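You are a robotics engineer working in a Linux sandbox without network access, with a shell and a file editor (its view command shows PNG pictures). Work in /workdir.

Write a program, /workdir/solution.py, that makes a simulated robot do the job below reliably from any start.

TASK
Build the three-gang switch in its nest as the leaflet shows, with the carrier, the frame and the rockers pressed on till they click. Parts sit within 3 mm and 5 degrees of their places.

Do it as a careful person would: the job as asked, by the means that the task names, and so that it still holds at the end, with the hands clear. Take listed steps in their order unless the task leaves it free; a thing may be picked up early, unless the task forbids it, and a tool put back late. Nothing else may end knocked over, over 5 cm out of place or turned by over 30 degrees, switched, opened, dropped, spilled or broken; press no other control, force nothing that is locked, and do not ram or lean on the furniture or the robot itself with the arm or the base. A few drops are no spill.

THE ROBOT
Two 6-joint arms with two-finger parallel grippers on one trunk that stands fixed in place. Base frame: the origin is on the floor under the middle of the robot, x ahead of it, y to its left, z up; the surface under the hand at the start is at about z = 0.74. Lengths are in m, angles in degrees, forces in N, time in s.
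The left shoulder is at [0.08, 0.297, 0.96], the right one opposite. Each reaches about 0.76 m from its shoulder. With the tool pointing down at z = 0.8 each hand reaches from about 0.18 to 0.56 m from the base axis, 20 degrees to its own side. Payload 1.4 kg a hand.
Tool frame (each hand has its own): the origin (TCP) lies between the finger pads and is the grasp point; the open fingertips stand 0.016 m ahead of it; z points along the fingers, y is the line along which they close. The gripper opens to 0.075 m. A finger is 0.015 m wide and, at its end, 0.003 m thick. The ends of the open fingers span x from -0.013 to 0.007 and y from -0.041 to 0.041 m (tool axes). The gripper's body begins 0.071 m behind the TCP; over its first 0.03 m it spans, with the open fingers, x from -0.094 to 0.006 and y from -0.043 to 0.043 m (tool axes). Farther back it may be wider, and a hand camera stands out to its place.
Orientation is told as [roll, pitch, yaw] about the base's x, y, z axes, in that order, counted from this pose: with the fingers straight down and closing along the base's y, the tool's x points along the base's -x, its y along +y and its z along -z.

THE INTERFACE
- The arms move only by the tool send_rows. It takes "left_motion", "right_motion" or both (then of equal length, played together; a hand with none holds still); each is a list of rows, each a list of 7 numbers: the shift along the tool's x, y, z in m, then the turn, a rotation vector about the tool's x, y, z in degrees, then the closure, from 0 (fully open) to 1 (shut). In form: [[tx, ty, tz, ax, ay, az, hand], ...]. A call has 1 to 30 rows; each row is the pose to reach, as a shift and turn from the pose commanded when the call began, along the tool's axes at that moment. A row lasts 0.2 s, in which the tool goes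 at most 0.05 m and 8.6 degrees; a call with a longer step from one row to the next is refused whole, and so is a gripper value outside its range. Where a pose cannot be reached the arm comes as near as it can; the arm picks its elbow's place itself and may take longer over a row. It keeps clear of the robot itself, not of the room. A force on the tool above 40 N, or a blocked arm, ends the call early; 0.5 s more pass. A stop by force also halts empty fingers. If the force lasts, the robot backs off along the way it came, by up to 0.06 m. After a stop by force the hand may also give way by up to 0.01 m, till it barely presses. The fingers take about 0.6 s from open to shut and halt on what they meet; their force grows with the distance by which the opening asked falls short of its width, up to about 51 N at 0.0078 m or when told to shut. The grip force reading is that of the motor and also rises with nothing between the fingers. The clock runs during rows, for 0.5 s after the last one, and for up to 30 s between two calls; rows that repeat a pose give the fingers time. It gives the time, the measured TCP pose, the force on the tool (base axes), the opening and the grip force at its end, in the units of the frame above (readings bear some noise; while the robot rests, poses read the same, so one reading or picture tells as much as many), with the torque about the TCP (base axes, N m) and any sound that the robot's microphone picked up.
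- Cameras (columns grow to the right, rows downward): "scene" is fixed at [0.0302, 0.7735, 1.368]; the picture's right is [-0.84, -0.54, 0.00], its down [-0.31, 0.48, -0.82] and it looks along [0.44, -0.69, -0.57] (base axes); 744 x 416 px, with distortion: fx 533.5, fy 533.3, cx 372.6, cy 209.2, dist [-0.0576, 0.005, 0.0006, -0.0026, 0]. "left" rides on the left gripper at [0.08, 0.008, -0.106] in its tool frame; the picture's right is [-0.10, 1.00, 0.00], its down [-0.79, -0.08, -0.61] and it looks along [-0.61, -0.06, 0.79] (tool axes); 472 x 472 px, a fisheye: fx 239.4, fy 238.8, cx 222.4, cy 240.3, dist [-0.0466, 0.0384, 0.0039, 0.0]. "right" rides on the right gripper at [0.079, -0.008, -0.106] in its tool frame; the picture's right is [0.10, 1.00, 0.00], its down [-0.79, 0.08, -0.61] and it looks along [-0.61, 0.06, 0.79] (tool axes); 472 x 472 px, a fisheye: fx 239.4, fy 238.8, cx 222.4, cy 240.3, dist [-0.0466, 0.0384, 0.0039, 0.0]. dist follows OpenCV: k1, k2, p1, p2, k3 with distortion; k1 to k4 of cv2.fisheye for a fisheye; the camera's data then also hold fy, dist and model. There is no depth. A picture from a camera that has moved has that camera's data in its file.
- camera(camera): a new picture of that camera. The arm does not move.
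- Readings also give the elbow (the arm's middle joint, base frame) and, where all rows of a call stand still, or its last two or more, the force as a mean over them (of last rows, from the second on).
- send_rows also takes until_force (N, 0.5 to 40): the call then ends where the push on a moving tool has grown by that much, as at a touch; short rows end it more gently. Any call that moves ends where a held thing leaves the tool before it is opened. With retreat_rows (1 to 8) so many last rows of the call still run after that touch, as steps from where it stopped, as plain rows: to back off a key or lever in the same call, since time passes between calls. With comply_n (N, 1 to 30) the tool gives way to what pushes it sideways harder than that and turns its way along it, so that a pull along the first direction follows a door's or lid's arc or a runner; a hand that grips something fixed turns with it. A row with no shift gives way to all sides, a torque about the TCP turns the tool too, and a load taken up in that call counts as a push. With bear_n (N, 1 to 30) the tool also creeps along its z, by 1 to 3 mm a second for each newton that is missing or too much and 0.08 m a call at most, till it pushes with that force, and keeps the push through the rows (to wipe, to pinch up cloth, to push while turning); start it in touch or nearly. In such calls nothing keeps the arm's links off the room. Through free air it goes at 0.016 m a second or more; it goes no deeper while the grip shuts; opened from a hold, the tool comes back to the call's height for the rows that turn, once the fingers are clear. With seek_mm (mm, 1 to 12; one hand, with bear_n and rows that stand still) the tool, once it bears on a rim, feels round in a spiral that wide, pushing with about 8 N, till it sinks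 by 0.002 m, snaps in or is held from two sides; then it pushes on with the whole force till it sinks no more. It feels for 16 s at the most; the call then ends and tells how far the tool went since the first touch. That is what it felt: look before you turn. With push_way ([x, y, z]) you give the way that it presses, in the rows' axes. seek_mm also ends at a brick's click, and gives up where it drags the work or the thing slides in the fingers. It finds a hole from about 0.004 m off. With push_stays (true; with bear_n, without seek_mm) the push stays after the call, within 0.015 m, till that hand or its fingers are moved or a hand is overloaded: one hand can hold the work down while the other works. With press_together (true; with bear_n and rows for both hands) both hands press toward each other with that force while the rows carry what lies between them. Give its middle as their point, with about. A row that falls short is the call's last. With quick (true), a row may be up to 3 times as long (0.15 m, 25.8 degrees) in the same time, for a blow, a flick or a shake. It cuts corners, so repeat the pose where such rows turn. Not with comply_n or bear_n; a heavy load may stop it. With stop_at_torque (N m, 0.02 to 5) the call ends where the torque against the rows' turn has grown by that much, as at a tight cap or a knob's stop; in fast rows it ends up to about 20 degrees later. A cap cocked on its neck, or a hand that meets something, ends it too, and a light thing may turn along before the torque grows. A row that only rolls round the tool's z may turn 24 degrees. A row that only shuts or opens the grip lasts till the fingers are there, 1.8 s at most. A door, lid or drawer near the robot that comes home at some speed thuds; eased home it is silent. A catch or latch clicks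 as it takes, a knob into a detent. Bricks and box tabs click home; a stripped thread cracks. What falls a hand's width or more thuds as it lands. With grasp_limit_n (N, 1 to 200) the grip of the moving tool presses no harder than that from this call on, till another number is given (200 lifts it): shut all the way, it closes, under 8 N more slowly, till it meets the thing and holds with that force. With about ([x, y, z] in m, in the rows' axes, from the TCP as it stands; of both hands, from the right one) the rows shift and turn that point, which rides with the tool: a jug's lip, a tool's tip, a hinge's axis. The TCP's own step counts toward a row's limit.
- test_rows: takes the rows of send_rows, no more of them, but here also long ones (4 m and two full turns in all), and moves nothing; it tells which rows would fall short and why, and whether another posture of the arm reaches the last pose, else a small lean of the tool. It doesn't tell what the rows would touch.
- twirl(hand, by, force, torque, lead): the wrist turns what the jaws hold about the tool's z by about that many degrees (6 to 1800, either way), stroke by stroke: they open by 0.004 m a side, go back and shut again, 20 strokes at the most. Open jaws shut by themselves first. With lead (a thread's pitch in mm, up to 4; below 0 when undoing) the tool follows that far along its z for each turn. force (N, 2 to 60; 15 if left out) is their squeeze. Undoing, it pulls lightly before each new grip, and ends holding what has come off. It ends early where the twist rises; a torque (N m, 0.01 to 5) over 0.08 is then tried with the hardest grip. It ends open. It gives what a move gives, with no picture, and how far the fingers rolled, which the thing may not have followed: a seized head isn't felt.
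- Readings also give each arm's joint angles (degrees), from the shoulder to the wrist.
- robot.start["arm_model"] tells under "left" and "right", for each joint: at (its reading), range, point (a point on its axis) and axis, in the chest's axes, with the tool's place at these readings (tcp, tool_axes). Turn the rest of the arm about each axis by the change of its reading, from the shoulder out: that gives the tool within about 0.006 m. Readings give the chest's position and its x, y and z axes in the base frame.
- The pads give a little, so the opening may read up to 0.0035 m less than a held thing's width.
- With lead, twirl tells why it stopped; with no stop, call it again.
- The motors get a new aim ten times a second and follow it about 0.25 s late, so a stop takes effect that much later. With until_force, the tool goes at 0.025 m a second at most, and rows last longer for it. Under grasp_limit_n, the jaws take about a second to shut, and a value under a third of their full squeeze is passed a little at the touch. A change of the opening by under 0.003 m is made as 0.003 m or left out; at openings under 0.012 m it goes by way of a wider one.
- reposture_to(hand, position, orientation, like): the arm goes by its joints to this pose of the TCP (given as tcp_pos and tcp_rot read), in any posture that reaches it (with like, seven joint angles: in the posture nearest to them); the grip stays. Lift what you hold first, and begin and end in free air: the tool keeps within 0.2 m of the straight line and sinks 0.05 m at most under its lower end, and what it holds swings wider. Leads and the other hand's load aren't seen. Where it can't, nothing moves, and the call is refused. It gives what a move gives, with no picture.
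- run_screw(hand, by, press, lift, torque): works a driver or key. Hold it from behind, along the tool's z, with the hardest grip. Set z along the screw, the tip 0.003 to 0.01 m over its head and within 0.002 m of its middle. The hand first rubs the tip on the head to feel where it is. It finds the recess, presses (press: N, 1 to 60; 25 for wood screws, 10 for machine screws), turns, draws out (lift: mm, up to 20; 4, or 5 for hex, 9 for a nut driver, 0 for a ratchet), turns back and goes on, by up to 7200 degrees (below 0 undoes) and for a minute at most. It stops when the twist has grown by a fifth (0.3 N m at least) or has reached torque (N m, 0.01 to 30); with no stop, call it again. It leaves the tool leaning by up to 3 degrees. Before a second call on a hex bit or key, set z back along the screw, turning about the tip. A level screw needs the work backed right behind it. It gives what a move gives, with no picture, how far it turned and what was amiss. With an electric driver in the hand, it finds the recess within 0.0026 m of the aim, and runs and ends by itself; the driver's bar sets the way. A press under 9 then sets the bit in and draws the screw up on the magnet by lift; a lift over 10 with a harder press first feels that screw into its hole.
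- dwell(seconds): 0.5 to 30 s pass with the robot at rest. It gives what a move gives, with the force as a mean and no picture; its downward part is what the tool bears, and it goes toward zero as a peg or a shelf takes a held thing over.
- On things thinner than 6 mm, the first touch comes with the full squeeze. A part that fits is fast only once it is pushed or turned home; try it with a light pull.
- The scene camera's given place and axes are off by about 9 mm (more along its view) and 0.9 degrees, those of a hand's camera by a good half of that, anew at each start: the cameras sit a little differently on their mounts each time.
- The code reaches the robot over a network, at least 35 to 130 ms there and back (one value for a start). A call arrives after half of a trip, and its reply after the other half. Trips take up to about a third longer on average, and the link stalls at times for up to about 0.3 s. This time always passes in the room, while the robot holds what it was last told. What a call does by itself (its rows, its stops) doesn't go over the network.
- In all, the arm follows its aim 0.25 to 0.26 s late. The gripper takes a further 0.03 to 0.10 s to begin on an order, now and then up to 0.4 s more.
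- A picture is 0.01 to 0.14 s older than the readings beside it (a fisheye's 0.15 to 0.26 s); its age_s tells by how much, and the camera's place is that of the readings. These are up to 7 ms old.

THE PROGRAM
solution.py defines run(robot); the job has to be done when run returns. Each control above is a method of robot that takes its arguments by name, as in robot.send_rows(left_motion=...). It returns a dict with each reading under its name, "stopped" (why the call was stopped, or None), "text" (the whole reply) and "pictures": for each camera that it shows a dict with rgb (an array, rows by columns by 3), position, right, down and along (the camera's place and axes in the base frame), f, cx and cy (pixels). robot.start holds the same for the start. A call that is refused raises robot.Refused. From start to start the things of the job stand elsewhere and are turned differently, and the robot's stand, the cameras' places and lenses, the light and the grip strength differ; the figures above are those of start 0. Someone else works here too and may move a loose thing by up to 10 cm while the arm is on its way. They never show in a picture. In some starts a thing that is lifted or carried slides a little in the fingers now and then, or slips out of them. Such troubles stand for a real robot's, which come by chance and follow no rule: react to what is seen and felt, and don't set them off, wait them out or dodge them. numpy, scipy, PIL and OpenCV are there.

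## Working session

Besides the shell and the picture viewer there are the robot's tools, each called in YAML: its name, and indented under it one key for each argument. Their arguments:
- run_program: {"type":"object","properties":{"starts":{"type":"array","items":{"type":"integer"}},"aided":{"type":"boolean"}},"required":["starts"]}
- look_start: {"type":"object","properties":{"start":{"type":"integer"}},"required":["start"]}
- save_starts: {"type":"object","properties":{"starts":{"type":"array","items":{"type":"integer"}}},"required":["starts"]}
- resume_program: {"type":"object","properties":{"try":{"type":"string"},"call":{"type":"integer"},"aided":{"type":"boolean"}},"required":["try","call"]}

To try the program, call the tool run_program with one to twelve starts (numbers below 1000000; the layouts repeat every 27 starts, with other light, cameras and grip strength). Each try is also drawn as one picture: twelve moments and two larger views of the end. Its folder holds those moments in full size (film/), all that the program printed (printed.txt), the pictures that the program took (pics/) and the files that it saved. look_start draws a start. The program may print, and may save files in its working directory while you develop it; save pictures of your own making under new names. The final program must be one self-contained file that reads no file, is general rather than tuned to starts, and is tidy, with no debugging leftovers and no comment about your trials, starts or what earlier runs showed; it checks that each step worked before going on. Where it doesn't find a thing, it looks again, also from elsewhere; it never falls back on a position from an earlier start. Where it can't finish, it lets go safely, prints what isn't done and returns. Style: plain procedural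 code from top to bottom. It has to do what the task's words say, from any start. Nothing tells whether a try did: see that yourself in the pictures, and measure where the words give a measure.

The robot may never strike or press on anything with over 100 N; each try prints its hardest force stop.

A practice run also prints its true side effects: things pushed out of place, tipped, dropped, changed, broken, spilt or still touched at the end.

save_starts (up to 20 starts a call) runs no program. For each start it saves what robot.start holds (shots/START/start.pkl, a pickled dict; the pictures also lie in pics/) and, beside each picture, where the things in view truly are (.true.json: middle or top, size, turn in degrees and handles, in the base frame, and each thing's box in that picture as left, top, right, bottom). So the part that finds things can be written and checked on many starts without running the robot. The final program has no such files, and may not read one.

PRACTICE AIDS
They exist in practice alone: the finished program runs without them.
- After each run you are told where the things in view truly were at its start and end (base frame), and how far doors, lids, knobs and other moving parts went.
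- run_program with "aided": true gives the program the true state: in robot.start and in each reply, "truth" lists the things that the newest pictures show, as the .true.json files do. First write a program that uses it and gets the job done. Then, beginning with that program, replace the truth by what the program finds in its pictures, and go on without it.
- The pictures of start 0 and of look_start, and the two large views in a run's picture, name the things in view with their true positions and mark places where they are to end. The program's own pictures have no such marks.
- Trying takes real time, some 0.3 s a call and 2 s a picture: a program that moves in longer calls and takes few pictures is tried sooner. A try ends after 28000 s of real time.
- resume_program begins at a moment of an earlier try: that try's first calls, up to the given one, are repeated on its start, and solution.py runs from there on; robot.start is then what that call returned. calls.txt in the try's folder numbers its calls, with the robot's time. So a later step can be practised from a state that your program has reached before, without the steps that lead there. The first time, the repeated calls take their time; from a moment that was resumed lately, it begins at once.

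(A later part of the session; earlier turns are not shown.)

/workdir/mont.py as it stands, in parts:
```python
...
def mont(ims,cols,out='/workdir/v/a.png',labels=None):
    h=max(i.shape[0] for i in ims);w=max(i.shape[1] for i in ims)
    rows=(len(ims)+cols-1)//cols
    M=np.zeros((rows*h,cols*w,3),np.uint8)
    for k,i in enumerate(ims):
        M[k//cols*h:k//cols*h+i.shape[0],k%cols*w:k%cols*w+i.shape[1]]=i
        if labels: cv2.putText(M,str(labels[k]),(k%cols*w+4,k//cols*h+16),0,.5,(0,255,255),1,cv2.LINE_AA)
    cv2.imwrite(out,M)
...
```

```bash
cd /workdir; cat lib0.py
```

```text
import functools
import itertools
from types import SimpleNamespace

import cv2
import numpy as np
from numpy.linalg import inv, norm
from scipy.optimize import least_squares
from scipy.spatial.transform import Rotation

MM = 0.001
TABLE = 0.74
HANDS = ("left", "right")
SIDE = {"left": 1, "right": -1}
DOWN = np.diag([-1.0, 1.0, -1.0])
OPEN = 0.075

# What the program has found out so far; run() fills it.
S = SimpleNamespace()


# ---------------------------------------------------------------- poses

def pose(rot=np.eye(3), at=(0, 0, 0)):
    T = np.eye(4)
    T[:3, :3], T[:3, 3] = rot, at
    return T


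def shift(x=0.0, y=0.0, z=0.0):
    return pose(at=(x, y, z))


def turn(axis, degrees):
    c, s = np.cos(np.radians(degrees)), np.sin(np.radians(degrees))
    i, j = {"x": (1, 2), "y": (2, 0), "z": (0, 1)}[axis]
    T = np.eye(4)
    T[i, i], T[i, j], T[j, i], T[j, j] = c, -s, s, c
    return T


def twist(v):
    """The pose for a rotation vector (radians) followed by a shift."""
    return pose(cv2.Rodrigues(np.array(v[:3], float))[0], v[3:6])


def untwist(T):
    return np.r_[Rotation.from_matrix(T[:3, :3]).as_rotvec(), T[:3, 3]]


def apply(T, points):
    return np.asarray(points) @ T[:3, :3].T + T[:3, 3]


def angle(A, B):
    return np.degrees(np.arccos(np.clip((np.trace(A[:3, :3].T @ B[:3, :3]) - 1) / 2, -1, 1)))


def blend(A, B, share):
    return A @ twist(untwist(inv(A) @ B) * share)


def aimed(at, heading=0.0, tilt=0.0):
    """A tool pose whose fingers lean out by tilt towards heading."""
    return shift(*at) @ turn("z", heading) @ turn("y", -tilt) @ pose(DOWN)


def yaw_of(T):
    return np.degrees(np.arctan2(T[1, 0], T[0, 0]))


# ---------------------------------------------------------------- the arms

UPPER_ARM, FOREARM, ELBOW_BEND = 0.264, 0.2522, np.radians(13.76)
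WRIST, HAND_LENGTH, HAND_OFFSET, SHOULDER_OFFSET = 0.074, 0.1665, 0.0437, 0.02
JOINT_LOW = np.radians([-140, -80, 10, -86, 6, -115])
JOINT_HIGH = np.radians([165, 114, 170, 86, 174, 115])
STICKING = np.radians([0.35, 0.85, 0.8, 0.5, 0.35, 0.45])
ROCKING = STICKING * [1, 1, -1, 1, -1, 1]
# Balls that stand for the hand and the wrist, and for each the corner of the part of the robot's body that it must avoid.
HAND_BALLS = np.array([(x, side * y, z, radius) for side in (-1, 1) for x, y, z, radius in
                       ((-5, 33, -22, 39), (76, 7, -137, 34), (-76, 56, -68, 25))] + [(-44, 0, -166, 30)]) * MM
BODY = np.array([(0.151, 0.362, 0.86)] * 6 + [(0.151, 0.25, 1.2)])


def arm_base(hand):
    return np.array([0.06, 0.3 * SIDE[hand], 0.96])


def forward(hand, q):
    side, up = SIDE[hand], np.array([0, 0, 1.0])
    out = np.array([np.cos(q[0]), -side * np.sin(q[0]), 0])
    across = np.array([-out[1], out[0], 0])
    slope, pitch = q[1] + q[2] - ELBOW_BEND, np.pi - q[1] - q[2] - q[3]
    down, ahead = out * np.sin(pitch) - up * np.cos(pitch), out * np.cos(pitch) + up * np.sin(pitch)
    wrist = (arm_base(hand) + WRIST * down
             + out * (SHOULDER_OFFSET + UPPER_ARM * np.sin(q[1]) + FOREARM * np.sin(slope))
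             + up * (UPPER_ARM * np.cos(q[1]) + FOREARM * np.cos(slope)))
    z = down * np.sin(q[4]) - side * across * np.cos(q[4])
    beside = across * np.sin(q[4]) + side * down * np.cos(q[4])
    x = -ahead * np.cos(q[5]) - side * beside * np.sin(q[5])
    y = beside * np.cos(q[5]) - side * ahead * np.sin(q[5])
    return pose(np.column_stack([x, y, z]), wrist + HAND_OFFSET * x + HAND_LENGTH * z)


def inverse(hand, T):
    """Joint angles for one or many tool poses, and the length the arm has to spare."""
    side = SIDE[hand]
    x, y, z = T[..., :3, 0], T[..., :3, 1], T[..., :3, 2]
    wrist = T[..., :3, 3] - HAND_OFFSET * x - HAND_LENGTH * z - arm_base(hand)
    swing = np.arctan2(wrist[..., 1], wrist[..., 0])
    c, s = np.cos(swing), np.sin(swing)
    pitch = np.arctan2(z[..., 0] * c + z[..., 1] * s, -z[..., 2])
    lean = np.arcsin(np.clip(z[..., 1] * c - z[..., 0] * s, -1, 1))
    far = np.hypot(wrist[..., 0], wrist[..., 1]) - SHOULDER_OFFSET - WRIST * np.sin(pitch)
    high = wrist[..., 2] + WRIST * np.cos(pitch)
    span = np.hypot(far, high)
    bend = np.arccos(np.clip((span ** 2 - UPPER_ARM ** 2 - FOREARM ** 2) / (2 * UPPER_ARM * FOREARM), -1, 1))
    shoulder = np.arctan2(far, high) - np.arctan2(FOREARM * np.sin(bend), UPPER_ARM + FOREARM * np.cos(bend))
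    ahead = np.stack([c * np.cos(pitch), s * np.cos(pitch), np.sin(pitch)], -1)
    roll = np.arctan2((y * ahead).sum(-1), -(x * ahead).sum(-1))
    elbow = bend + ELBOW_BEND
    q = [-side * swing, shoulder, elbow, np.pi - pitch - shoulder - elbow, np.pi / 2 + side * lean, -side * roll]
    return np.stack(q, -1), UPPER_ARM + FOREARM - span


def body_room(T):
    """For one or many tool poses, how far the hand stays from the robot's body."""
    places = HAND_BALLS[:, :3] @ T[..., :3, :3].swapaxes(-1, -2) + T[..., None, :3, 3]
    outside = np.abs(places) - BODY
    return (norm(np.maximum(outside, 0), axis=-1) - HAND_BALLS[:, 3]).min(-1)


def reachable(hand, T, spare=0.006):
    q, left_over = inverse(hand, T)
    return (left_over > spare) & (q > JOINT_LOW).all(-1) & (q < JOINT_HIGH).all(-1) & (body_room(T) > 4 * spare - 0.016)


def drawn_in(hand, T, spare=0.005):
    """The pose, brought nearer till the arm has some length to spare: fully stretched, it feels false forces."""
    way = (arm_base(hand) - T[:3, 3]) * [1, 1, 0]
    for _ in range(4):
        T = shift(*way / norm(way) * max(0, spare - inverse(hand, T)[1])) @ T
    return T


def unbent(hand, T):
    """The pose, pitched and rolled about the TCP till the wrist's joints are within their ranges."""
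    for _ in range(6):
        q = inverse(hand, T)[0]
        over = q - np.clip(q, JOINT_LOW - np.radians(1), JOINT_HIGH + np.radians(1))
        if not over[3] and not over[5]:
            break
        pitch = cv2.Rodrigues(-0.6 * over[3] * np.array([SIDE[hand] * np.sin(q[0]), np.cos(q[0]), 0]))[0]
        T = pose(pitch @ T[:3, :3], T[:3, 3]) @ turn("z", SIDE[hand] * np.degrees(over[5]))
    return T


def weight_levers(q):
    """How hard gravity pulls on each joint, in shares of its pull on the stretched arm."""
    pitch = np.pi - q[1] - q[2] - q[3]
    hand = np.sin(pitch) * (0.4 + 0.6 * np.sin(q[4]))
    forearm = 0.8 * np.sin(q[1] + q[2] - ELBOW_BEND) + 0.2 * hand
    return np.array([0, 0.55 * np.sin(q[1]) + 0.45 * forearm, forearm, hand, -np.cos(pitch) * np.cos(q[4]), 0])


def true_pose(hand, q, errors=None):
    """Where the tool really is when the motors read q: offsets, sag and the tool's seat."""
    e = S.errors[hand] if errors is None else errors
    return forward(hand, q + e[:6] + e[6:12] * weight_levers(q)) @ twist(e[12:18])


def motor_pose(hand, T):
    """The pose that the motors read when the tool really is at T."""
    e = S.errors[hand]
    real = inverse(hand, T @ inv(twist(e[12:18])))[0]
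    q = real - e[:6]
    return forward(hand, q - e[6:12] * weight_levers(q))


def reading(hand, reply=None):
    reply = reply or S.reply
    rot = Rotation.from_euler("xyz", reply[hand + "_tcp_rot"], degrees=True).as_matrix()
    return pose(rot @ DOWN, reply[hand + "_tcp_pos"])


def where(hand):
    return true_pose(hand, inverse(hand, reading(hand))[0])


def width(hand):
    return S.reply[hand + "_width"]


def between(A, B, step=0.035, degrees=7.0):
    count = int(np.ceil(max(norm((B - A)[:3, 3]) / step, angle(A, B) / degrees, 1)))
    return [blend(A, B, (k + 1) / count) for k in range(count)]


def play(hand, poses, gap=None):
    """Send motor poses as rows and count the catches heard to take. Returns False if the call ended early or fell short."""
    if gap is not None:
        S.gap[hand] = gap
    closure = float(np.clip(1 - S.gap[hand] / OPEN, 0, 1))
    poses = [drawn_in(hand, unbent(hand, T), 3.4 * MM) for T in poses]
    poses = [T for A, B in zip([S.command[hand]] + poses, poses) for T in between(A, B, 0.046, 8.4)]
    for first in range(0, len(poses), 30):
        batch, back = poses[first:first + 30], inv(S.command[hand])
        steps = [untwist(back @ T) for T in batch]
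        rows = [[*map(float, v[3:]), *map(float, np.degrees(v[:3])), closure] for v in steps]
        try:
            S.reply = S.robot.send_rows(**{hand + "_motion": rows})
        except S.robot.Refused:
            return False
        S.command[hand] = batch[-1]
        heard = " ".join(line for line in S.reply["text"].splitlines() if line.startswith("heard"))
        S.clicks += heard.count("snap") + heard.count("click") - heard.count("pop")
        if S.reply["stopped"] or "out of reach" in S.reply["text"]:
            S.command[hand], S.rests[hand] = forward(hand, inverse(hand, reading(hand))[0] - S.droop[hand] / 2), 0
            return False
    return True


def easing(hand, T, rows=16):
    """Rows that rock the joints to and fro about T, ever less, which frees them of their friction."""
    q = inverse(hand, T)[0] - S.droop[hand]
    return [forward(hand, q + ROCKING * strength * (-1) ** k)
            for k, strength in enumerate(np.r_[np.linspace(1.9, 0.4, rows), 0])]


def swing(hand, A, B):
    """Motor poses from A to B with all joints turning evenly."""
    qa, qb = inverse(hand, A)[0], inverse(hand, B)[0]
    count = int(np.ceil(np.degrees(np.abs(qb - qa).max()) / 6)) + 1
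    poses = [A]
    for k in range(count):
        poses += between(poses[-1], forward(hand, qa + (qb - qa) * (k + 1) / count), 0.045, 8.2)
    return poses[1:]


def move(hand, T, gap=None):
    """Slowly and straight to the true pose T, and to rest there."""
    goal = motor_pose(hand, T)
    return play(hand, between(S.command[hand], goal, 0.008) + easing(hand, goal), gap)


def at_full_reach(hand, T):
    return inverse(hand, T)[1] < 0.013


def settle(hand, T, within, gap, narrow, lead):
    """Come to rest at the true pose T, as nearly as friction allows; within counts along the room's axes.

    Moving fingers may shake a joint loose, so the pose must also hold once they have gone from gap to narrow.
    lead is how far beyond T the hand is aimed; it is improved in place. A stretched arm rests at less certain heights.
    """
    stretched = at_full_reach(hand, T)
    attempts, within, blocked = (14, within * np.array([1.4, 1, 1.8]), 0.02) if stretched else (6, within, 0.012)
    for attempt in range(attempts):
        for step in (lambda: move(hand, shift(*lead) @ T, gap), lambda: narrow == gap or play(hand, [S.command[hand]], narrow)):
            if not step():
                return False
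            off = (where(hand) - T)[:3, 3]
            note("settle", attempt, r1(off / MM), "spare %.1f" % (inverse(hand, reading(hand))[1] / MM), "t %.0f" % S.reply["time_s"]) if attempt else None
            if norm(off / within) > 1 + 1.2 * attempt / attempts:
                break
        else:
            return True
        if off[2] - lead[2] > blocked:
            return False
        lead -= off / (attempt + 2.5 + 2 * stretched)
    return norm(off / within) < 3 - stretched / 2


# ---------------------------------------------------------------- pictures

def project(pic, points):
    """Pixels of points given in the fisheye camera's frame."""
    k, off = pic["dist"], np.hypot(points[..., 0], points[..., 1]) + 1e-12
    t = np.arctan2(off, points[..., 2])
    t2 = t * t
    scale = t * (1 + t2 * (k[0] + t2 * (k[1] + t2 * (k[2] + t2 * k[3])))) / off
    return np.stack([pic["cx"] + pic["f"] * scale * points[..., 0],
                     pic["cy"] + pic["fy"] * scale * points[..., 1]], -1)


def rays(pic, pixels):
    k = pic["dist"]
    x, y = (pixels[..., 0] - pic["cx"]) / pic["f"], (pixels[..., 1] - pic["cy"]) / pic["fy"]
    off = np.hypot(x, y) + 1e-12
    grid = np.linspace(0, 1.6, 800)
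    t = np.interp(off, grid * (1 + k[0] * grid ** 2 + k[1] * grid ** 4 + k[2] * grid ** 6 + k[3] * grid ** 8), grid)
    return np.stack([np.sin(t) * x / off, np.sin(t) * y / off, np.cos(t)], -1)


def given_pose(pic):
    u, _, v = np.linalg.svd(np.column_stack([pic["right"], pic["down"], pic["along"]]))
    return pose(u @ v, pic["position"])


def camera_pose(pic):
    return true_pose(pic["hand"], pic["q"]) @ S.mount[pic["hand"]]


def prepare(pic, hand, gap):
    """Add to a picture the joint angles, the camera's true pose and the colour gradients."""
    pic = dict(pic, hand=hand, gap=gap)
    pic["q"] = inverse(hand, given_pose(pic) @ inv(S.given_mount[hand]))[0]
    pic["pose"] = camera_pose(pic)
    rgb = cv2.GaussianBlur(pic["rgb"].astype(np.float32), (0, 0), 0.6)
    tones = np.dstack([rgb.mean(2), 2 * (rgb[..., 0] - rgb[..., 1]), 1.5 * (rgb[..., 2] - rgb[..., 1])])
    pic["dx"], pic["dy"] = cv2.Scharr(tones, -1, 1, 0) / 32, cv2.Scharr(tones, -1, 0, 1) / 32
    return pic


def look(hand):
    return prepare(S.robot.camera(camera=hand)["pictures"][hand], hand, width(hand))


def in_view(pic, pixels, margin=4):
    size = np.array(pic["rgb"].shape[1::-1])
    return ((pixels > margin) & (pixels < size - 1 - margin)).all(-1) & (
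        norm(pixels - [pic["cx"], pic["cy"]], axis=-1) < 1.02 * pic["f"] - margin)


def lookup(image, pixels):
    at = np.clip(np.rint(pixels).astype(int), 0, np.array(image.shape[1::-1]) - 1)
    return image[at[..., 1], at[..., 0]]


# ---------------------------------------------------------------- edge models

def rectangle(x, y, z, length, depth, inside=0):
    """Four edges; inside is +1 where the inside is brighter, -1 where darker, 0 if either."""
    corners = [(x + a * length / 2, y + b * depth / 2, z) for a, b in ((-1, -1), (1, -1), (1, 1), (-1, 1))]
    return [(corners[k], corners[(k + 1) % 4], inside) for k in range(4)]


def circle(x, y, z, radius, inside=0):
    corners = [(x + 1.05 * radius * np.cos(a), y + 1.05 * radius * np.sin(a), z) for a in np.arange(10) * np.pi / 5]
    return [(corners[k], corners[(k + 1) % 10], inside) for k in range(10)]


def box_edges(x, y, low, high, length, depth):
    top, foot = rectangle(x, y, high, length, depth), rectangle(x, y, low, length, depth)
    return top + foot + [(a[0], b[0], 0) for a, b in zip(top, foot)]


def spans(boxes):
    """Lowest and highest corners of boxes given in mm as (x, y, low, high, length, depth)."""
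    return np.array([[(x - length / 2, y - depth / 2, low), (x + length / 2, y + depth / 2, high)]
                     for x, y, low, high, length, depth in boxes], float).reshape(-1, 2, 3) * MM


def edge_model(edges, boxes=(), step=1.5):
    """Points along edges, and the boxes that may hide them; from mm."""
    points, ways, signs = [np.zeros((0, 3))], [np.zeros((0, 3))], []
    for a, b, sign in edges:
        a, b = np.array(a, float), np.array(b, float)
        length = norm(b - a)
        count = max(1, round((length - 2) / step))
        share = 0.5 + ((np.arange(count) + 0.5) / count - 0.5) * max(length - 2, 0) / length
        points.append(a + share[:, None] * (b - a))
        ways.append(np.tile((b - a) / length, (count, 1)))
        signs += [sign] * count
    return SimpleNamespace(points=np.vstack(points) * MM, ways=np.vstack(ways), signs=np.array(signs, int),
                           faces=np.zeros((len(signs), 2, 3)), bevels=np.zeros(len(signs)), boxes=spans(boxes))


def picked(model, which):
    return SimpleNamespace(**{name: value if name == "boxes" else value[which] for name, value in vars(model).items()})


def joined(models):
    return SimpleNamespace(**{name: np.concatenate([getattr(m, name) for m in models]) for name in vars(models[0])})


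def inside(points, boxes, margin=0.0):
    return ((points[..., None, :] > boxes[:, 0] - margin) & (points[..., None, :] < boxes[:, 1] + margin)).all(-1).any(-1)


def solid(layers, marks=(), step=1.2):
    """The edge model of a body made of layers, each some boxes and the bevel of their outer edges."""
    body, models = spans([box for boxes, _ in layers for box in boxes]), [edge_model(marks, (), step)]
    for boxes, bevel in layers:
        for box in boxes:
            model = edge_model(box_edges(*box), [box], step)
            across = np.sign(model.points - model.boxes[0].mean(0))[:, None] * np.eye(3)
            model.faces = across[np.abs(model.ways) < 0.5].reshape(-1, 2, 3)
            filled = [inside(model.points + 1e-4 * (a * model.faces[:, 0] + b * model.faces[:, 1]), body)
                      for a, b in ((1, 1), (1, -1), (-1, 1))]
            outer = (np.abs(model.points) > np.abs(spans(boxes)).max((0, 1)) - 1e-6)[:, :2].any(1)
            model.bevels = bevel * MM * outer
            end = np.abs((model.points - model.boxes[0].mean(0)) * model.ways).sum(1) + model.bevels
            whole = end < np.abs((model.boxes[0, 1] - model.boxes[0, 0]) * model.ways).sum(1) / 2
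            models.append(picked(model, ~np.any(filled, axis=0) & whole))
    return joined(models)


def outline(model, eye):
    """Where the edges show from this eye, bevels allowed for, and how sharp they look."""
    facing = np.einsum("nij,nj->ni", model.faces, eye - model.points)
    crease = (facing > 0).all(1)
    first = np.where(crease, 0.5, (facing[:, 0] > 0) == (facing.sum(1) > 0))[:, None]
    cut = first * model.faces[:, 0] + (1 - first) * model.faces[:, 1]
    sharp = np.where(crease, 0.5 / (1 + (model.bevels / (0.6 * MM)) ** 2), 1.0)
    return model.points - cut * model.bevels[:, None], sharp


def hidden(points, eye, boxes):
    """Which points the boxes hide from the eye."""
    way = (eye - points + 1e-10)[:, None]
    a, b = (boxes[:, 0] + 2e-5 - points[:, None]) / way, (boxes[:, 1] - 2e-5 - points[:, None]) / way
    return (np.maximum(np.minimum(a, b).max(2), 0) < np.minimum(np.maximum(a, b).min(2), 1)).any(1)


def edge_pixels(pic, T, points, ways):
    """Pixels and outward normals of edge points; T takes them to the camera's frame."""
    pixels = project(pic, apply(T, points))
    along = project(pic, apply(T, points + ways * 1e-4)) - pixels
    along /= norm(along, axis=1, keepdims=True) + 1e-12
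    return pixels, np.column_stack([along[:, 1], -along[:, 0]])


def match_edges(pic, T, model, reach, covered=None):
    """Find in the picture the edge nearest to each visible model point."""
    points, sharp = outline(model, inv(T)[:3, 3])
    pixels, normals = edge_pixels(pic, T, points, model.ways)
    seen = in_view(pic, pixels) & ~hidden(model.points, inv(T)[:3, 3], model.boxes)
    if covered is not None:
        seen &= ~lookup(covered, pixels)
    pixels, normals, signs = pixels[seen], normals[seen], model.signs[seen, None]
    if not seen.any():
        return points[seen], pixels, normals, np.zeros(0), np.zeros(0)
    offsets = np.arange(-np.ceil(2.5 * reach + 1), np.ceil(2.5 * reach + 1) + 0.1, 0.5)
    at = (pixels[:, None] + offsets[:, None] * normals[:, None]).astype(np.float32)
    slope = (cv2.remap(pic["dx"], at, None, cv2.INTER_CUBIC) * normals[:, None, :1]
             + cv2.remap(pic["dy"], at, None, cv2.INTER_CUBIC) * normals[:, None, 1:])
    strength = np.where(signs == 0, norm(slope, axis=2), np.maximum(0, slope[..., 0] * signs))
    peaks = (strength[:, 1:-1] >= strength[:, :-2]) & (strength[:, 1:-1] > strength[:, 2:])
    merit = peaks * np.sqrt(strength[:, 1:-1]) * np.exp(-0.5 * (offsets[1:-1] / (1.5 * reach)) ** 2)
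    row, k = np.arange(len(pixels)), merit.argmax(1) + 1
    before, peak, after = strength[row, k - 1], strength[row, k], strength[row, k + 1]
    off = offsets[k] + np.clip(0.25 * (before - after) / np.minimum(before - 2 * peak + after, -1e-6), -0.5, 0.5)
    weights = (merit.max(1) > 0) * peak ** 2 / (peak ** 2 + 16) * np.exp(-0.5 * (off / reach) ** 2)
    return points[seen], pixels + normals * off[:, None], normals, weights * sharp[seen], sharp[seen]


def fit_edges(views, T, spread, reaches=(3, 2, 1.5, 1, 1, 0.7, 0.7), seat=np.eye(4)):
    """Move the pose T till the model's edges lie on those in the pictures.

    views holds (picture, camera pose, model, covered pixels). spread says how far T may be
    off about (degrees) and along (mm) its own axes; the model sits at seat in T.
    Returns the model's pose and the share of its edges found.
    """
    scale, v, score = np.r_[np.radians(spread[:3]), np.array(spread[3:]) * MM], np.zeros(6), 0.0
    for reach in reaches:
        normal, side, found = np.eye(6), v.copy(), np.zeros(2)
        for pic, camera, model, covered in views:
            start = inv(camera) @ T
            points, pixels, normals, weights, worth = match_edges(pic, start @ twist(v * scale) @ seat, model, reach, covered)
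            misses = [((project(pic, apply(start @ twist((v + d) * scale) @ seat, points)) - pixels) * normals).sum(1)
                      for d in np.vstack([np.zeros(6), np.eye(6) * 1e-3])]
            slopes = (np.array(misses[1:]) - misses[0]) / 1e-3
            normal += (slopes * weights) @ slopes.T
            side += (slopes * weights) @ misses[0]
            found += weights.sum(), worth.sum()
        v -= np.linalg.solve(normal, side)
        score = found[0] / max(found[1], 10)
    return T @ twist(v * scale) @ seat, score


def search_edges(pic, T, model, pixels_off, yaws=(0,), scales=(1,), covered=None):
    """The pose near T (model to camera) whose edges fit best, over shifts, turns and distances."""
    slope = cv2.GaussianBlur(np.dstack([pic["dx"][..., 0], pic["dy"][..., 0]]), (0, 0), 1.2)
    slope /= norm(slope, axis=2, keepdims=True) + 4
    if covered is not None:
        slope[covered] = 0
    pad = 2 * pixels_off + 1
    slope = np.pad(slope, ((pad, pad), (pad, pad), (0, 0)))
    seen = ~hidden(model.points, inv(T)[:3, 3], model.boxes)
    seen &= np.cumsum(seen) % max(1, seen.sum() // 200) == 0
    best = (-np.inf, T, np.zeros(2))
    for yaw, scale in itertools.product(yaws, scales):
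        tried = T @ turn("z", yaw)
        tried[:3, 3] *= scale
        pixels, normals = edge_pixels(pic, tried, model.points[seen], model.ways[seen])
        corners = np.clip(np.rint(pixels).astype(int) + pad - pixels_off, 0, np.array(slope.shape[1::-1]) - pad)
        votes = np.zeros((pad, pad), np.float32)
        for (u, v), normal, sign in zip(corners, normals.astype(np.float32), model.signs[seen]):
            vote = slope[v:v + pad, u:u + pad] @ normal
            votes += vote * sign if sign else 0.6 * np.abs(vote)
        if votes.max() > best[0]:
            best = (votes.max(), tried, np.array(np.unravel_index(votes.argmax(), votes.shape))[::-1] - pixels_off)
    _, T, off = best
    middle = project(pic, T[:3, 3])
    return twist(np.r_[np.cross(rays(pic, middle), rays(pic, middle + off)), 0, 0, 0]) @ T


# ---------------------------------------------------------------- the fingers

def finger_model(gap):
    """The fingers' outline as their own camera sees it, in the tool's frame."""
    edges = []
    for side in (-1, 1):
        for a, b in (((6.8, 2.6, 15), (6.8, 5.6, -2)), ((7, 6.3, -9), (7, 16.1, -33)),
                     ((-11, -0.1, 14), (-41.6, 1.55, -22)), ((7, -0.3, 16), (7, 2.7, 16))):
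            edges.append((*[(x, side * (gap / MM / 2 + y), z) for x, y, z in (a, b)], 0))
    model = edge_model(edges, step=1.5)
    return picked(model, np.repeat(np.arange(len(model.points)), np.where(model.points[:, 2] > 15.9 * MM, 4, 1)))


def fill(mask, pic, T, corners, value=1):
    """Paint the outline of a convex body with these corners."""
    pairs = np.array(list(itertools.combinations(range(len(corners)), 2)))
    share = np.linspace(0, 1, 5)[:, None, None]
    points = (corners[pairs[:, 0]] * share + corners[pairs[:, 1]] * (1 - share)).reshape(-1, 3)
    outline = cv2.convexHull(np.rint(project(pic, apply(T, points)) * 8).astype(np.int32))
    cv2.fillConvexPoly(mask, outline, value, cv2.LINE_8, 3)


def finger_pieces(gap):
    """Each finger as convex pieces, in the tool's frame."""
    levels = [(16, -6.5, 0, 2.5), (-6, -25, 0, 6.3), (-45, -60, 0, 22), (-62, -94, 0, 24)]
    return [np.array([(x, side * (gap / MM / 2 + y), z) for z, back, inner, outer in pair
                      for x, y in ((7, inner), (7, outer), (back, inner), (back, inner + 2.5))]) * MM
            for side in (-1, 1) for pair in zip(levels, levels[1:])]


def hand_mask(pic, margin=2):
    """The pixels that the hand itself covers."""
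    mask, T = np.zeros(pic["rgb"].shape[:2], np.uint8), inv(S.mount[pic["hand"]])
    for piece in finger_pieces(pic["gap"]):
        fill(mask, pic, T, piece)
    mask[int(project(pic, apply(T, [0.007, 0, -0.05]))[1]):] = 1
    return cv2.dilate(mask, np.ones((2 * margin + 1,) * 2, np.uint8)) > 0


def covered_in(pic):
    if "covered" not in pic:
        pic["covered"] = hand_mask(pic)
    return pic["covered"]


# ---------------------------------------------------------------- the nest
# Its frame: origin in the middle of the housing's top, x along it towards the lamp, y towards the bar.

PITCH = 30
FIXTURE_EDGES = [edge for a in (-1, 1) for edge in rectangle(a * 57.5, 0, -6.6, 9.5, 29.6, 1) + [
    edge for b in (-1, 1) for edge in rectangle(a * 34, b * 31.45, -6.6, 21.7, 9.7, 1)
    + circle(a * 66.8, b * 37.8, -13.3, 4.1, 1)]]
HOUSING_EDGES = (rectangle(0, 0, 0, 104, 52, 1) + rectangle(0, 17.95, 0, 72.3, 9.1, -1)
                 + rectangle(44.45, 0.25, 0, 8.4, 14.4, -1)
                 + [edge for x in (-PITCH, 0, PITCH) for edge in
                    rectangle(x, 0.4, 0, 12.4, 20.55, -1) + rectangle(x, -17.35, 0, 14.4, 10.1, -1)])
HOUSING_BOX = (0, 0, -14, 0, 104, 52)
EMPTY_NEST = edge_model(FIXTURE_EDGES + HOUSING_EDGES, [HOUSING_BOX], 2)


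def start_up(robot):
    S.robot, S.reply = robot, robot.start
    S.command = {hand: reading(hand) for hand in HANDS}
    S.loose, S.built, S.fixtures, S.failed, S.held, S.working = [], [], [], [], None, None
    S.droop = {hand: np.zeros(6) for hand in HANDS}
    S.gap = {hand: OPEN for hand in HANDS}
    S.rests = {hand: 30 for hand in HANDS}
    S.errors = {hand: np.zeros(18) for hand in HANDS}
    S.gains, S.given_mount, S.mount, S.sightings, S.nest, S.clicks = {}, {}, {}, [], None, 0
    S.detours, S.searches, S.losses, S.in_order, S.doubted = 0, 0, 0, [], []
    for hand in HANDS:
        model = robot.start["arm_model"][hand]
        u, _, v = np.linalg.svd(np.array(model["tool_axes"]).T)
        tool = pose(u @ v, robot.start[hand + "_tcp_pos"])
        S.given_mount[hand] = S.mount[hand] = inv(tool) @ given_pose(robot.start["pictures"][hand])


def fit_mount(hand, pics):
    """Where the camera really sits on the hand, from the fingers' outline at several openings."""
    views = [(pic, np.eye(4), finger_model(pic["gap"]), None) for pic in pics]
    by_hue = [(dict(pic, dx=pic["dx"][..., [1, 1]], dy=pic["dy"][..., [1, 1]]), *rest) for pic, *rest in views]
    given, spread, best = inv(S.given_mount[hand]), (0.4, 0.4, 0.4, 10, 10, 10), (0, None)
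    for along, (pic, _, model, _) in itertools.product(np.arange(-0.018, 0.013, 0.006), by_hue[::2]):
        T = pose(given[:3, :3], search_edges(pic, shift(z=along) @ given, model, 26)[:3, 3])
        best = max(best, fit_edges(by_hue, T, spread, (4, 3, 3, 2, 2, 1.5))[::-1], key=lambda found: found[0])
    T, score = fit_edges(views, best[1], spread, (1.5, 1, 1, 0.7, 0.7))
    return score, inv(T)
```

resume_program:
  try: "065_start601"
  call: 134
  aided: true

```text
start 601: the program ran to its end; ended at 302 s after 2 calls; force stops 0; side effects: none; picture: runs/066_start601/film.png
truly, at the start (base frame, m): common bar middle [0.541, -0.176, 0.749], turned 13.0 degrees; neon lamp block middle [0.518, 0.325, 0.749], turned -22.0 degrees; screw terminal middle [0.568, 0.084, 0.749], turned 122.0 degrees; seesaw contact middle [0.487, 0.363, 0.749], turned 57.0 degrees; plunger toggle middle [0.348, -0.039, 0.753], turned 118.0 degrees; screw terminal middle [0.6, 0.28, 0.749], turned -100.0 degrees; seesaw contact middle [0.512, 0.208, 0.749], turned 93.0 degrees; plunger toggle middle [0.731, -0.028, 0.753], turned 124.0 degrees; screw terminal middle [0.669, 0.154, 0.749], turned -42.0 degrees; seesaw contact middle [0.602, 0.238, 0.749], turned -146.0 degrees; plunger toggle middle [0.395, -0.016, 0.753], turned 38.0 degrees; toggle carrier middle [0.521, 0.45, 0.749], turned -20.0 degrees; gold frame middle [0.56, -0.274, 0.744], turned -128.0 degrees; white rocker middle [0.475, -0.114, 0.746], turned 173.0 degrees; white rocker middle [0.434, 0.063, 0.746], turned -49.0 degrees; white rocker middle [0.494, 0.116, 0.746], turned 8.0 degrees
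truly, at the end (base frame, m): common bar middle [0.586, -0.02, 0.759], turned 89.0 degrees; neon lamp block middle [0.518, 0.325, 0.749], turned -22.0 degrees; screw terminal middle [0.568, 0.084, 0.749], turned 122.0 degrees; seesaw contact middle [0.487, 0.363, 0.749], turned 57.0 degrees; plunger toggle middle [0.348, -0.039, 0.753], turned 118.0 degrees; screw terminal middle [0.6, 0.28, 0.749], turned -100.0 degrees; seesaw contact middle [0.512, 0.208, 0.749], turned 93.0 degrees; plunger toggle middle [0.731, -0.028, 0.753], turned 124.0 degrees; screw terminal middle [0.669, 0.154, 0.749], turned -42.0 degrees; seesaw contact middle [0.602, 0.238, 0.749], turned -146.0 degrees; plunger toggle middle [0.395, -0.016, 0.753], turned 38.0 degrees; toggle carrier middle [0.521, 0.45, 0.749], turned -20.0 degrees; gold frame middle [0.56, -0.274, 0.744], turned -128.0 degrees; white rocker middle [0.475, -0.114, 0.746], turned 173.0 degrees; white rocker middle [0.434, 0.063, 0.746], turned -49.0 degrees; white rocker middle [0.494, 0.116, 0.746], turned 8.0 degrees
time_s 301.5
left_tcp_pos [0.259, 0.4525, 0.9263]
left_tcp_rot [2.1, 3.1, 16.8]
left_width 0.0749
right_tcp_pos [0.5683, -0.01, 0.8622]
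right_tcp_rot [-5.7, -33.9, 86.6]
right_width 0.0749
right {'name': 'common bar', 'centre': [0.586, -0.02, 0.759], 'size': [0.072, 0.009, 0.018], 'yaw': 89.0, 'tilt': 0, 'foot_top_z': [0.75, 0.768]}
scene {'name': 'common bar', 'centre': [0.586, -0.02, 0.759], 'size': [0.072, 0.009, 0.018], 'yaw': 89.0, 'tilt': 0, 'foot_top_z': [0.75, 0.768]}
```

```bash
cd /workdir; ls runs/066_start601 runs/066_start601/pics | head -80; cat rng.py mont.py
```

```text
runs/066_start601:
calls.txt
film
film.png
pics
printed.txt
solution.py

runs/066_start601/pics:
166_right.json
166_right.png
167_right.json
167_right.png
168_scene.json
168_scene.png
import sys,glob,cv2,numpy as np
from mont import mont
ims=[];labels=[];num=lambda f:int(f.split('/')[-1].split('_')[0])
for spec in sys.argv[2:]:
    run,a,b=spec.split(',');d=sorted(glob.glob(f'runs/{run}' if '_' in run else f'runs/*start{run}'))[-1]
    for f in sorted(glob.glob(d+'/pics/*_[lr]*.png'),key=num):
        if int(a)<=num(f)<=int(b):
            im=cv2.imread(f)[30:330,70:370];ims.append(cv2.resize((255*(im/255.)**.8).astype(np.uint8),(int(sys.argv[1]),)*2,interpolation=cv2.INTER_AREA));labels.append(f'{run[-3:]} {f.split("/")[-1][:-4]}')
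mont(ims,1500//int(sys.argv[1]),labels=labels)
import sys,cv2,numpy as np
def mont(ims,cols,out='/workdir/v/a.png',labels=None):
    h=max(i.shape[0] for i in ims);w=max(i.shape[1] for i in ims)
    rows=(len(ims)+cols-1)//cols
    M=np.zeros((rows*h,cols*w,3),np.uint8)
    for k,i in enumerate(ims):
        M[k//cols*h:k//cols*h+i.shape[0],k%cols*w:k%cols*w+i.shape[1]]=i
        if labels: cv2.putText(M,str(labels[k]),(k%cols*w+4,k//cols*h+16),0,.5,(0,255,255),1,cv2.LINE_AA)
    cv2.imwrite(out,M)
if __name__=='__main__':
    # cols scale x0,y0,x1,y1 files
    cols=int(sys.argv[1]);sc=float(sys.argv[2]);x0,y0,x1,y1=map(int,sys.argv[3].split(','))
    fs=sys.argv[4:]
    mont([cv2.resize(cv2.imread(f)[y0:y1,x0:x1],None,fx=sc,fy=sc,interpolation=cv2.INTER_CUBIC if sc>=1 else cv2.INTER_AREA) for f in fs],cols,labels=[f.split('/')[-1][:-4] for f in fs])
```

View /workdir/runs/066_start601/film.png

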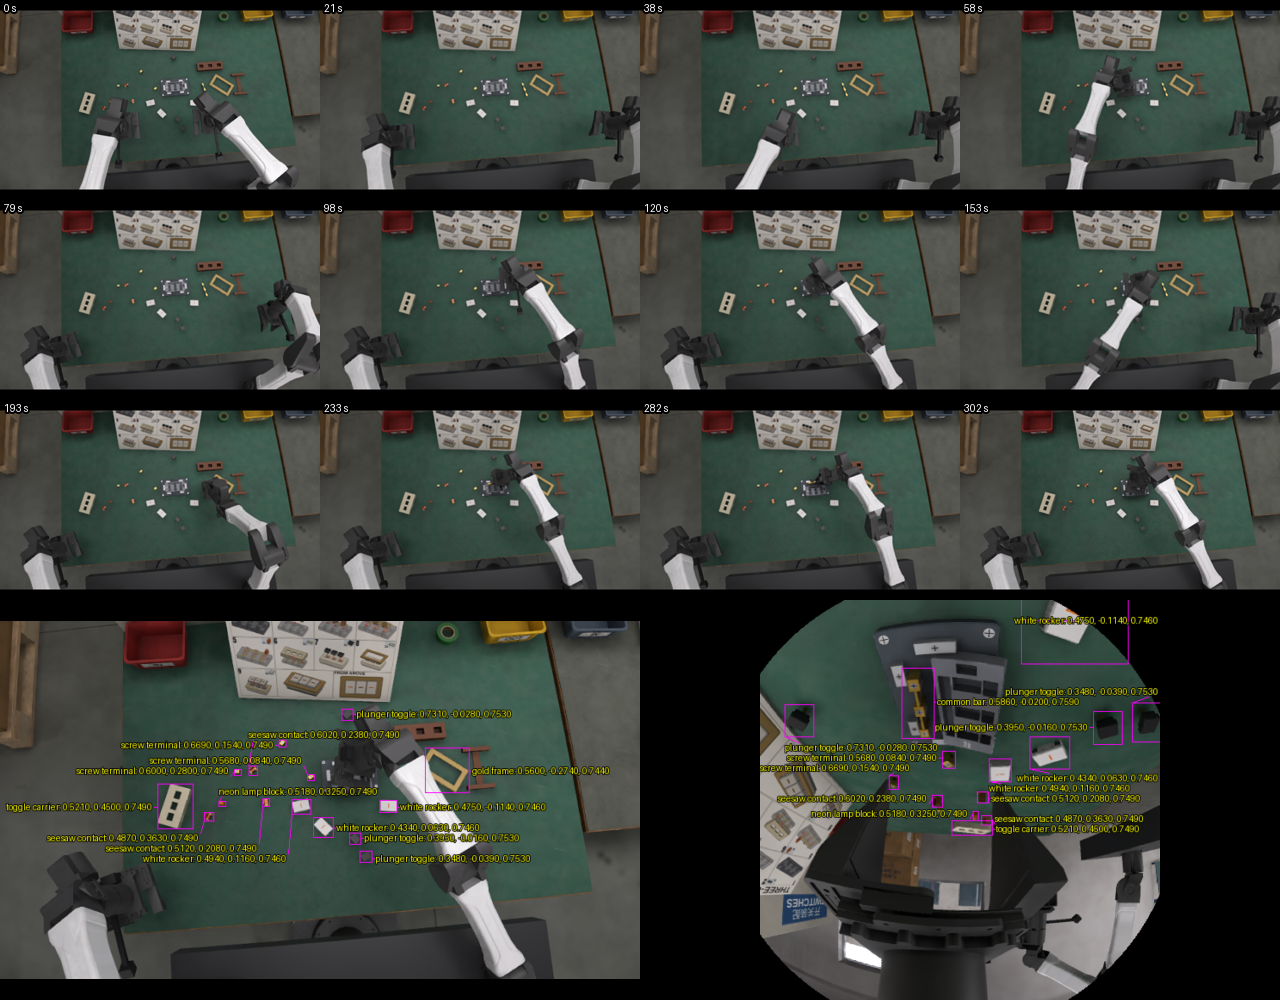

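resume_program:
  try: "065_start601"
  call: 107
  aided: true

```text
start 601: the program ran to its end; ended at 227 s after 2 calls; force stops 0; side effects: gang bar is still touched; picture: runs/067_start601/film.png
truly, at the start (base frame, m): common bar middle [0.541, -0.176, 0.749], turned 13.0 degrees; neon lamp block middle [0.518, 0.325, 0.749], turned -22.0 degrees; screw terminal middle [0.568, 0.084, 0.749], turned 122.0 degrees; seesaw contact middle [0.487, 0.363, 0.749], turned 57.0 degrees; plunger toggle middle [0.348, -0.039, 0.753], turned 118.0 degrees; screw terminal middle [0.6, 0.28, 0.749], turned -100.0 degrees; seesaw contact middle [0.512, 0.208, 0.749], turned 93.0 degrees; plunger toggle middle [0.731, -0.028, 0.753], turned 124.0 degrees; screw terminal middle [0.669, 0.154, 0.749], turned -42.0 degrees; seesaw contact middle [0.602, 0.238, 0.749], turned -146.0 degrees; plunger toggle middle [0.395, -0.016, 0.753], turned 38.0 degrees; toggle carrier middle [0.521, 0.45, 0.749], turned -20.0 degrees; gold frame middle [0.56, -0.274, 0.744], turned -128.0 degrees; white rocker middle [0.475, -0.114, 0.746], turned 173.0 degrees; white rocker middle [0.434, 0.063, 0.746], turned -49.0 degrees; white rocker middle [0.494, 0.116, 0.746], turned 8.0 degrees
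truly, at the end (base frame, m): common bar middle [0.585, -0.019, 0.767], turned 89.0 degrees; neon lamp block middle [0.518, 0.325, 0.749], turned -22.0 degrees; screw terminal middle [0.568, 0.084, 0.749], turned 122.0 degrees; seesaw contact middle [0.487, 0.363, 0.749], turned 57.0 degrees; plunger toggle middle [0.348, -0.039, 0.753], turned 118.0 degrees; screw terminal middle [0.6, 0.28, 0.749], turned -100.0 degrees; seesaw contact middle [0.512, 0.208, 0.749], turned 93.0 degrees; plunger toggle middle [0.731, -0.028, 0.753], turned 124.0 degrees; screw terminal middle [0.669, 0.154, 0.749], turned -42.0 degrees; seesaw contact middle [0.602, 0.238, 0.749], turned -146.0 degrees; plunger toggle middle [0.395, -0.016, 0.753], turned 38.0 degrees; toggle carrier middle [0.521, 0.45, 0.749], turned -20.0 degrees; gold frame middle [0.56, -0.274, 0.744], turned -128.0 degrees; white rocker middle [0.475, -0.114, 0.746], turned 173.0 degrees; white rocker middle [0.434, 0.063, 0.746], turned -49.0 degrees; white rocker middle [0.494, 0.116, 0.746], turned 8.0 degrees
time_s 226.4
left_tcp_pos [0.2596, 0.4527, 0.9259]
left_tcp_rot [2.1, 3.1, 16.7]
left_width 0.0749
right_tcp_pos [0.5972, -0.0096, 0.792]
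right_tcp_rot [-8.3, -45.7, 97.1]
right_width 0.0078
right {'name': 'common bar', 'centre': [0.585, -0.019, 0.767], 'size': [0.072, 0.009, 0.018], 'yaw': 89.0, 'tilt': 7, 'foot_top_z': [0.754, 0.781]}
scene {'name': 'common bar', 'centre': [0.585, -0.019, 0.767], 'size': [0.072, 0.009, 0.018], 'yaw': 89.0, 'tilt': 7, 'foot_top_z': [0.754, 0.781]}
```

resume_program:
  try: "065_start601"
  call: 110
  aided: true

```text
start 601: the program ran to its end; ended at 234 s after 2 calls; force stops 0; side effects: gang bar is still touched; picture: runs/068_start601/film.png
truly, at the start (base frame, m): common bar middle [0.541, -0.176, 0.749], turned 13.0 degrees; neon lamp block middle [0.518, 0.325, 0.749], turned -22.0 degrees; screw terminal middle [0.568, 0.084, 0.749], turned 122.0 degrees; seesaw contact middle [0.487, 0.363, 0.749], turned 57.0 degrees; plunger toggle middle [0.348, -0.039, 0.753], turned 118.0 degrees; screw terminal middle [0.6, 0.28, 0.749], turned -100.0 degrees; seesaw contact middle [0.512, 0.208, 0.749], turned 93.0 degrees; plunger toggle middle [0.731, -0.028, 0.753], turned 124.0 degrees; screw terminal middle [0.669, 0.154, 0.749], turned -42.0 degrees; seesaw contact middle [0.602, 0.238, 0.749], turned -146.0 degrees; plunger toggle middle [0.395, -0.016, 0.753], turned 38.0 degrees; toggle carrier middle [0.521, 0.45, 0.749], turned -20.0 degrees; gold frame middle [0.56, -0.274, 0.744], turned -128.0 degrees; white rocker middle [0.475, -0.114, 0.746], turned 173.0 degrees; white rocker middle [0.434, 0.063, 0.746], turned -49.0 degrees; white rocker middle [0.494, 0.116, 0.746], turned 8.0 degrees
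truly, at the end (base frame, m): common bar middle [0.58, -0.019, 0.782], turned 90.0 degrees; neon lamp block middle [0.518, 0.325, 0.749], turned -22.0 degrees; screw terminal middle [0.568, 0.084, 0.749], turned 122.0 degrees; seesaw contact middle [0.487, 0.363, 0.749], turned 57.0 degrees; plunger toggle middle [0.348, -0.039, 0.753], turned 118.0 degrees; screw terminal middle [0.6, 0.28, 0.749], turned -100.0 degrees; seesaw contact middle [0.512, 0.208, 0.749], turned 93.0 degrees; plunger toggle middle [0.731, -0.028, 0.753], turned 124.0 degrees; screw terminal middle [0.669, 0.154, 0.749], turned -42.0 degrees; seesaw contact middle [0.602, 0.238, 0.749], turned -146.0 degrees; plunger toggle middle [0.395, -0.016, 0.753], turned 38.0 degrees; toggle carrier middle [0.521, 0.45, 0.749], turned -20.0 degrees; gold frame middle [0.56, -0.274, 0.744], turned -128.0 degrees; white rocker middle [0.475, -0.114, 0.746], turned 173.0 degrees; white rocker middle [0.434, 0.063, 0.746], turned -49.0 degrees; white rocker middle [0.494, 0.116, 0.746], turned 8.0 degrees
time_s 233.4
left_tcp_pos [0.2595, 0.4527, 0.926]
left_tcp_rot [2.1, 3.1, 16.7]
left_width 0.0749
right_tcp_pos [0.5889, -0.0124, 0.8075]
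right_tcp_rot [-6.9, -45.5, 96.4]
right_width 0.0078
right {'name': 'common bar', 'centre': [0.58, -0.019, 0.782], 'size': [0.072, 0.009, 0.018], 'yaw': 90.0, 'tilt': 7, 'foot_top_z': [0.769, 0.795]}
scene {'name': 'common bar', 'centre': [0.58, -0.019, 0.782], 'size': [0.072, 0.009, 0.018], 'yaw': 90.0, 'tilt': 7, 'foot_top_z': [0.769, 0.795]}
```

```bash
cd /workdir; python - <<'P'
import glob,cv2,numpy as np
from mont import mont
ims=[];lab=[]
for r in ('067','068','066'):
    f=sorted(glob.glob(f'runs/{r}_start601/pics/*_right.png'))[-1]
    im=cv2.imread(f)[10:310,90:390];ims.append(cv2.resize((255*(im/255.)**.7).astype(np.uint8),(520,520),interpolation=cv2.INTER_CUBIC));lab.append(f)
mont(ims,3,labels=lab)
P
```

```text
(no output)
```

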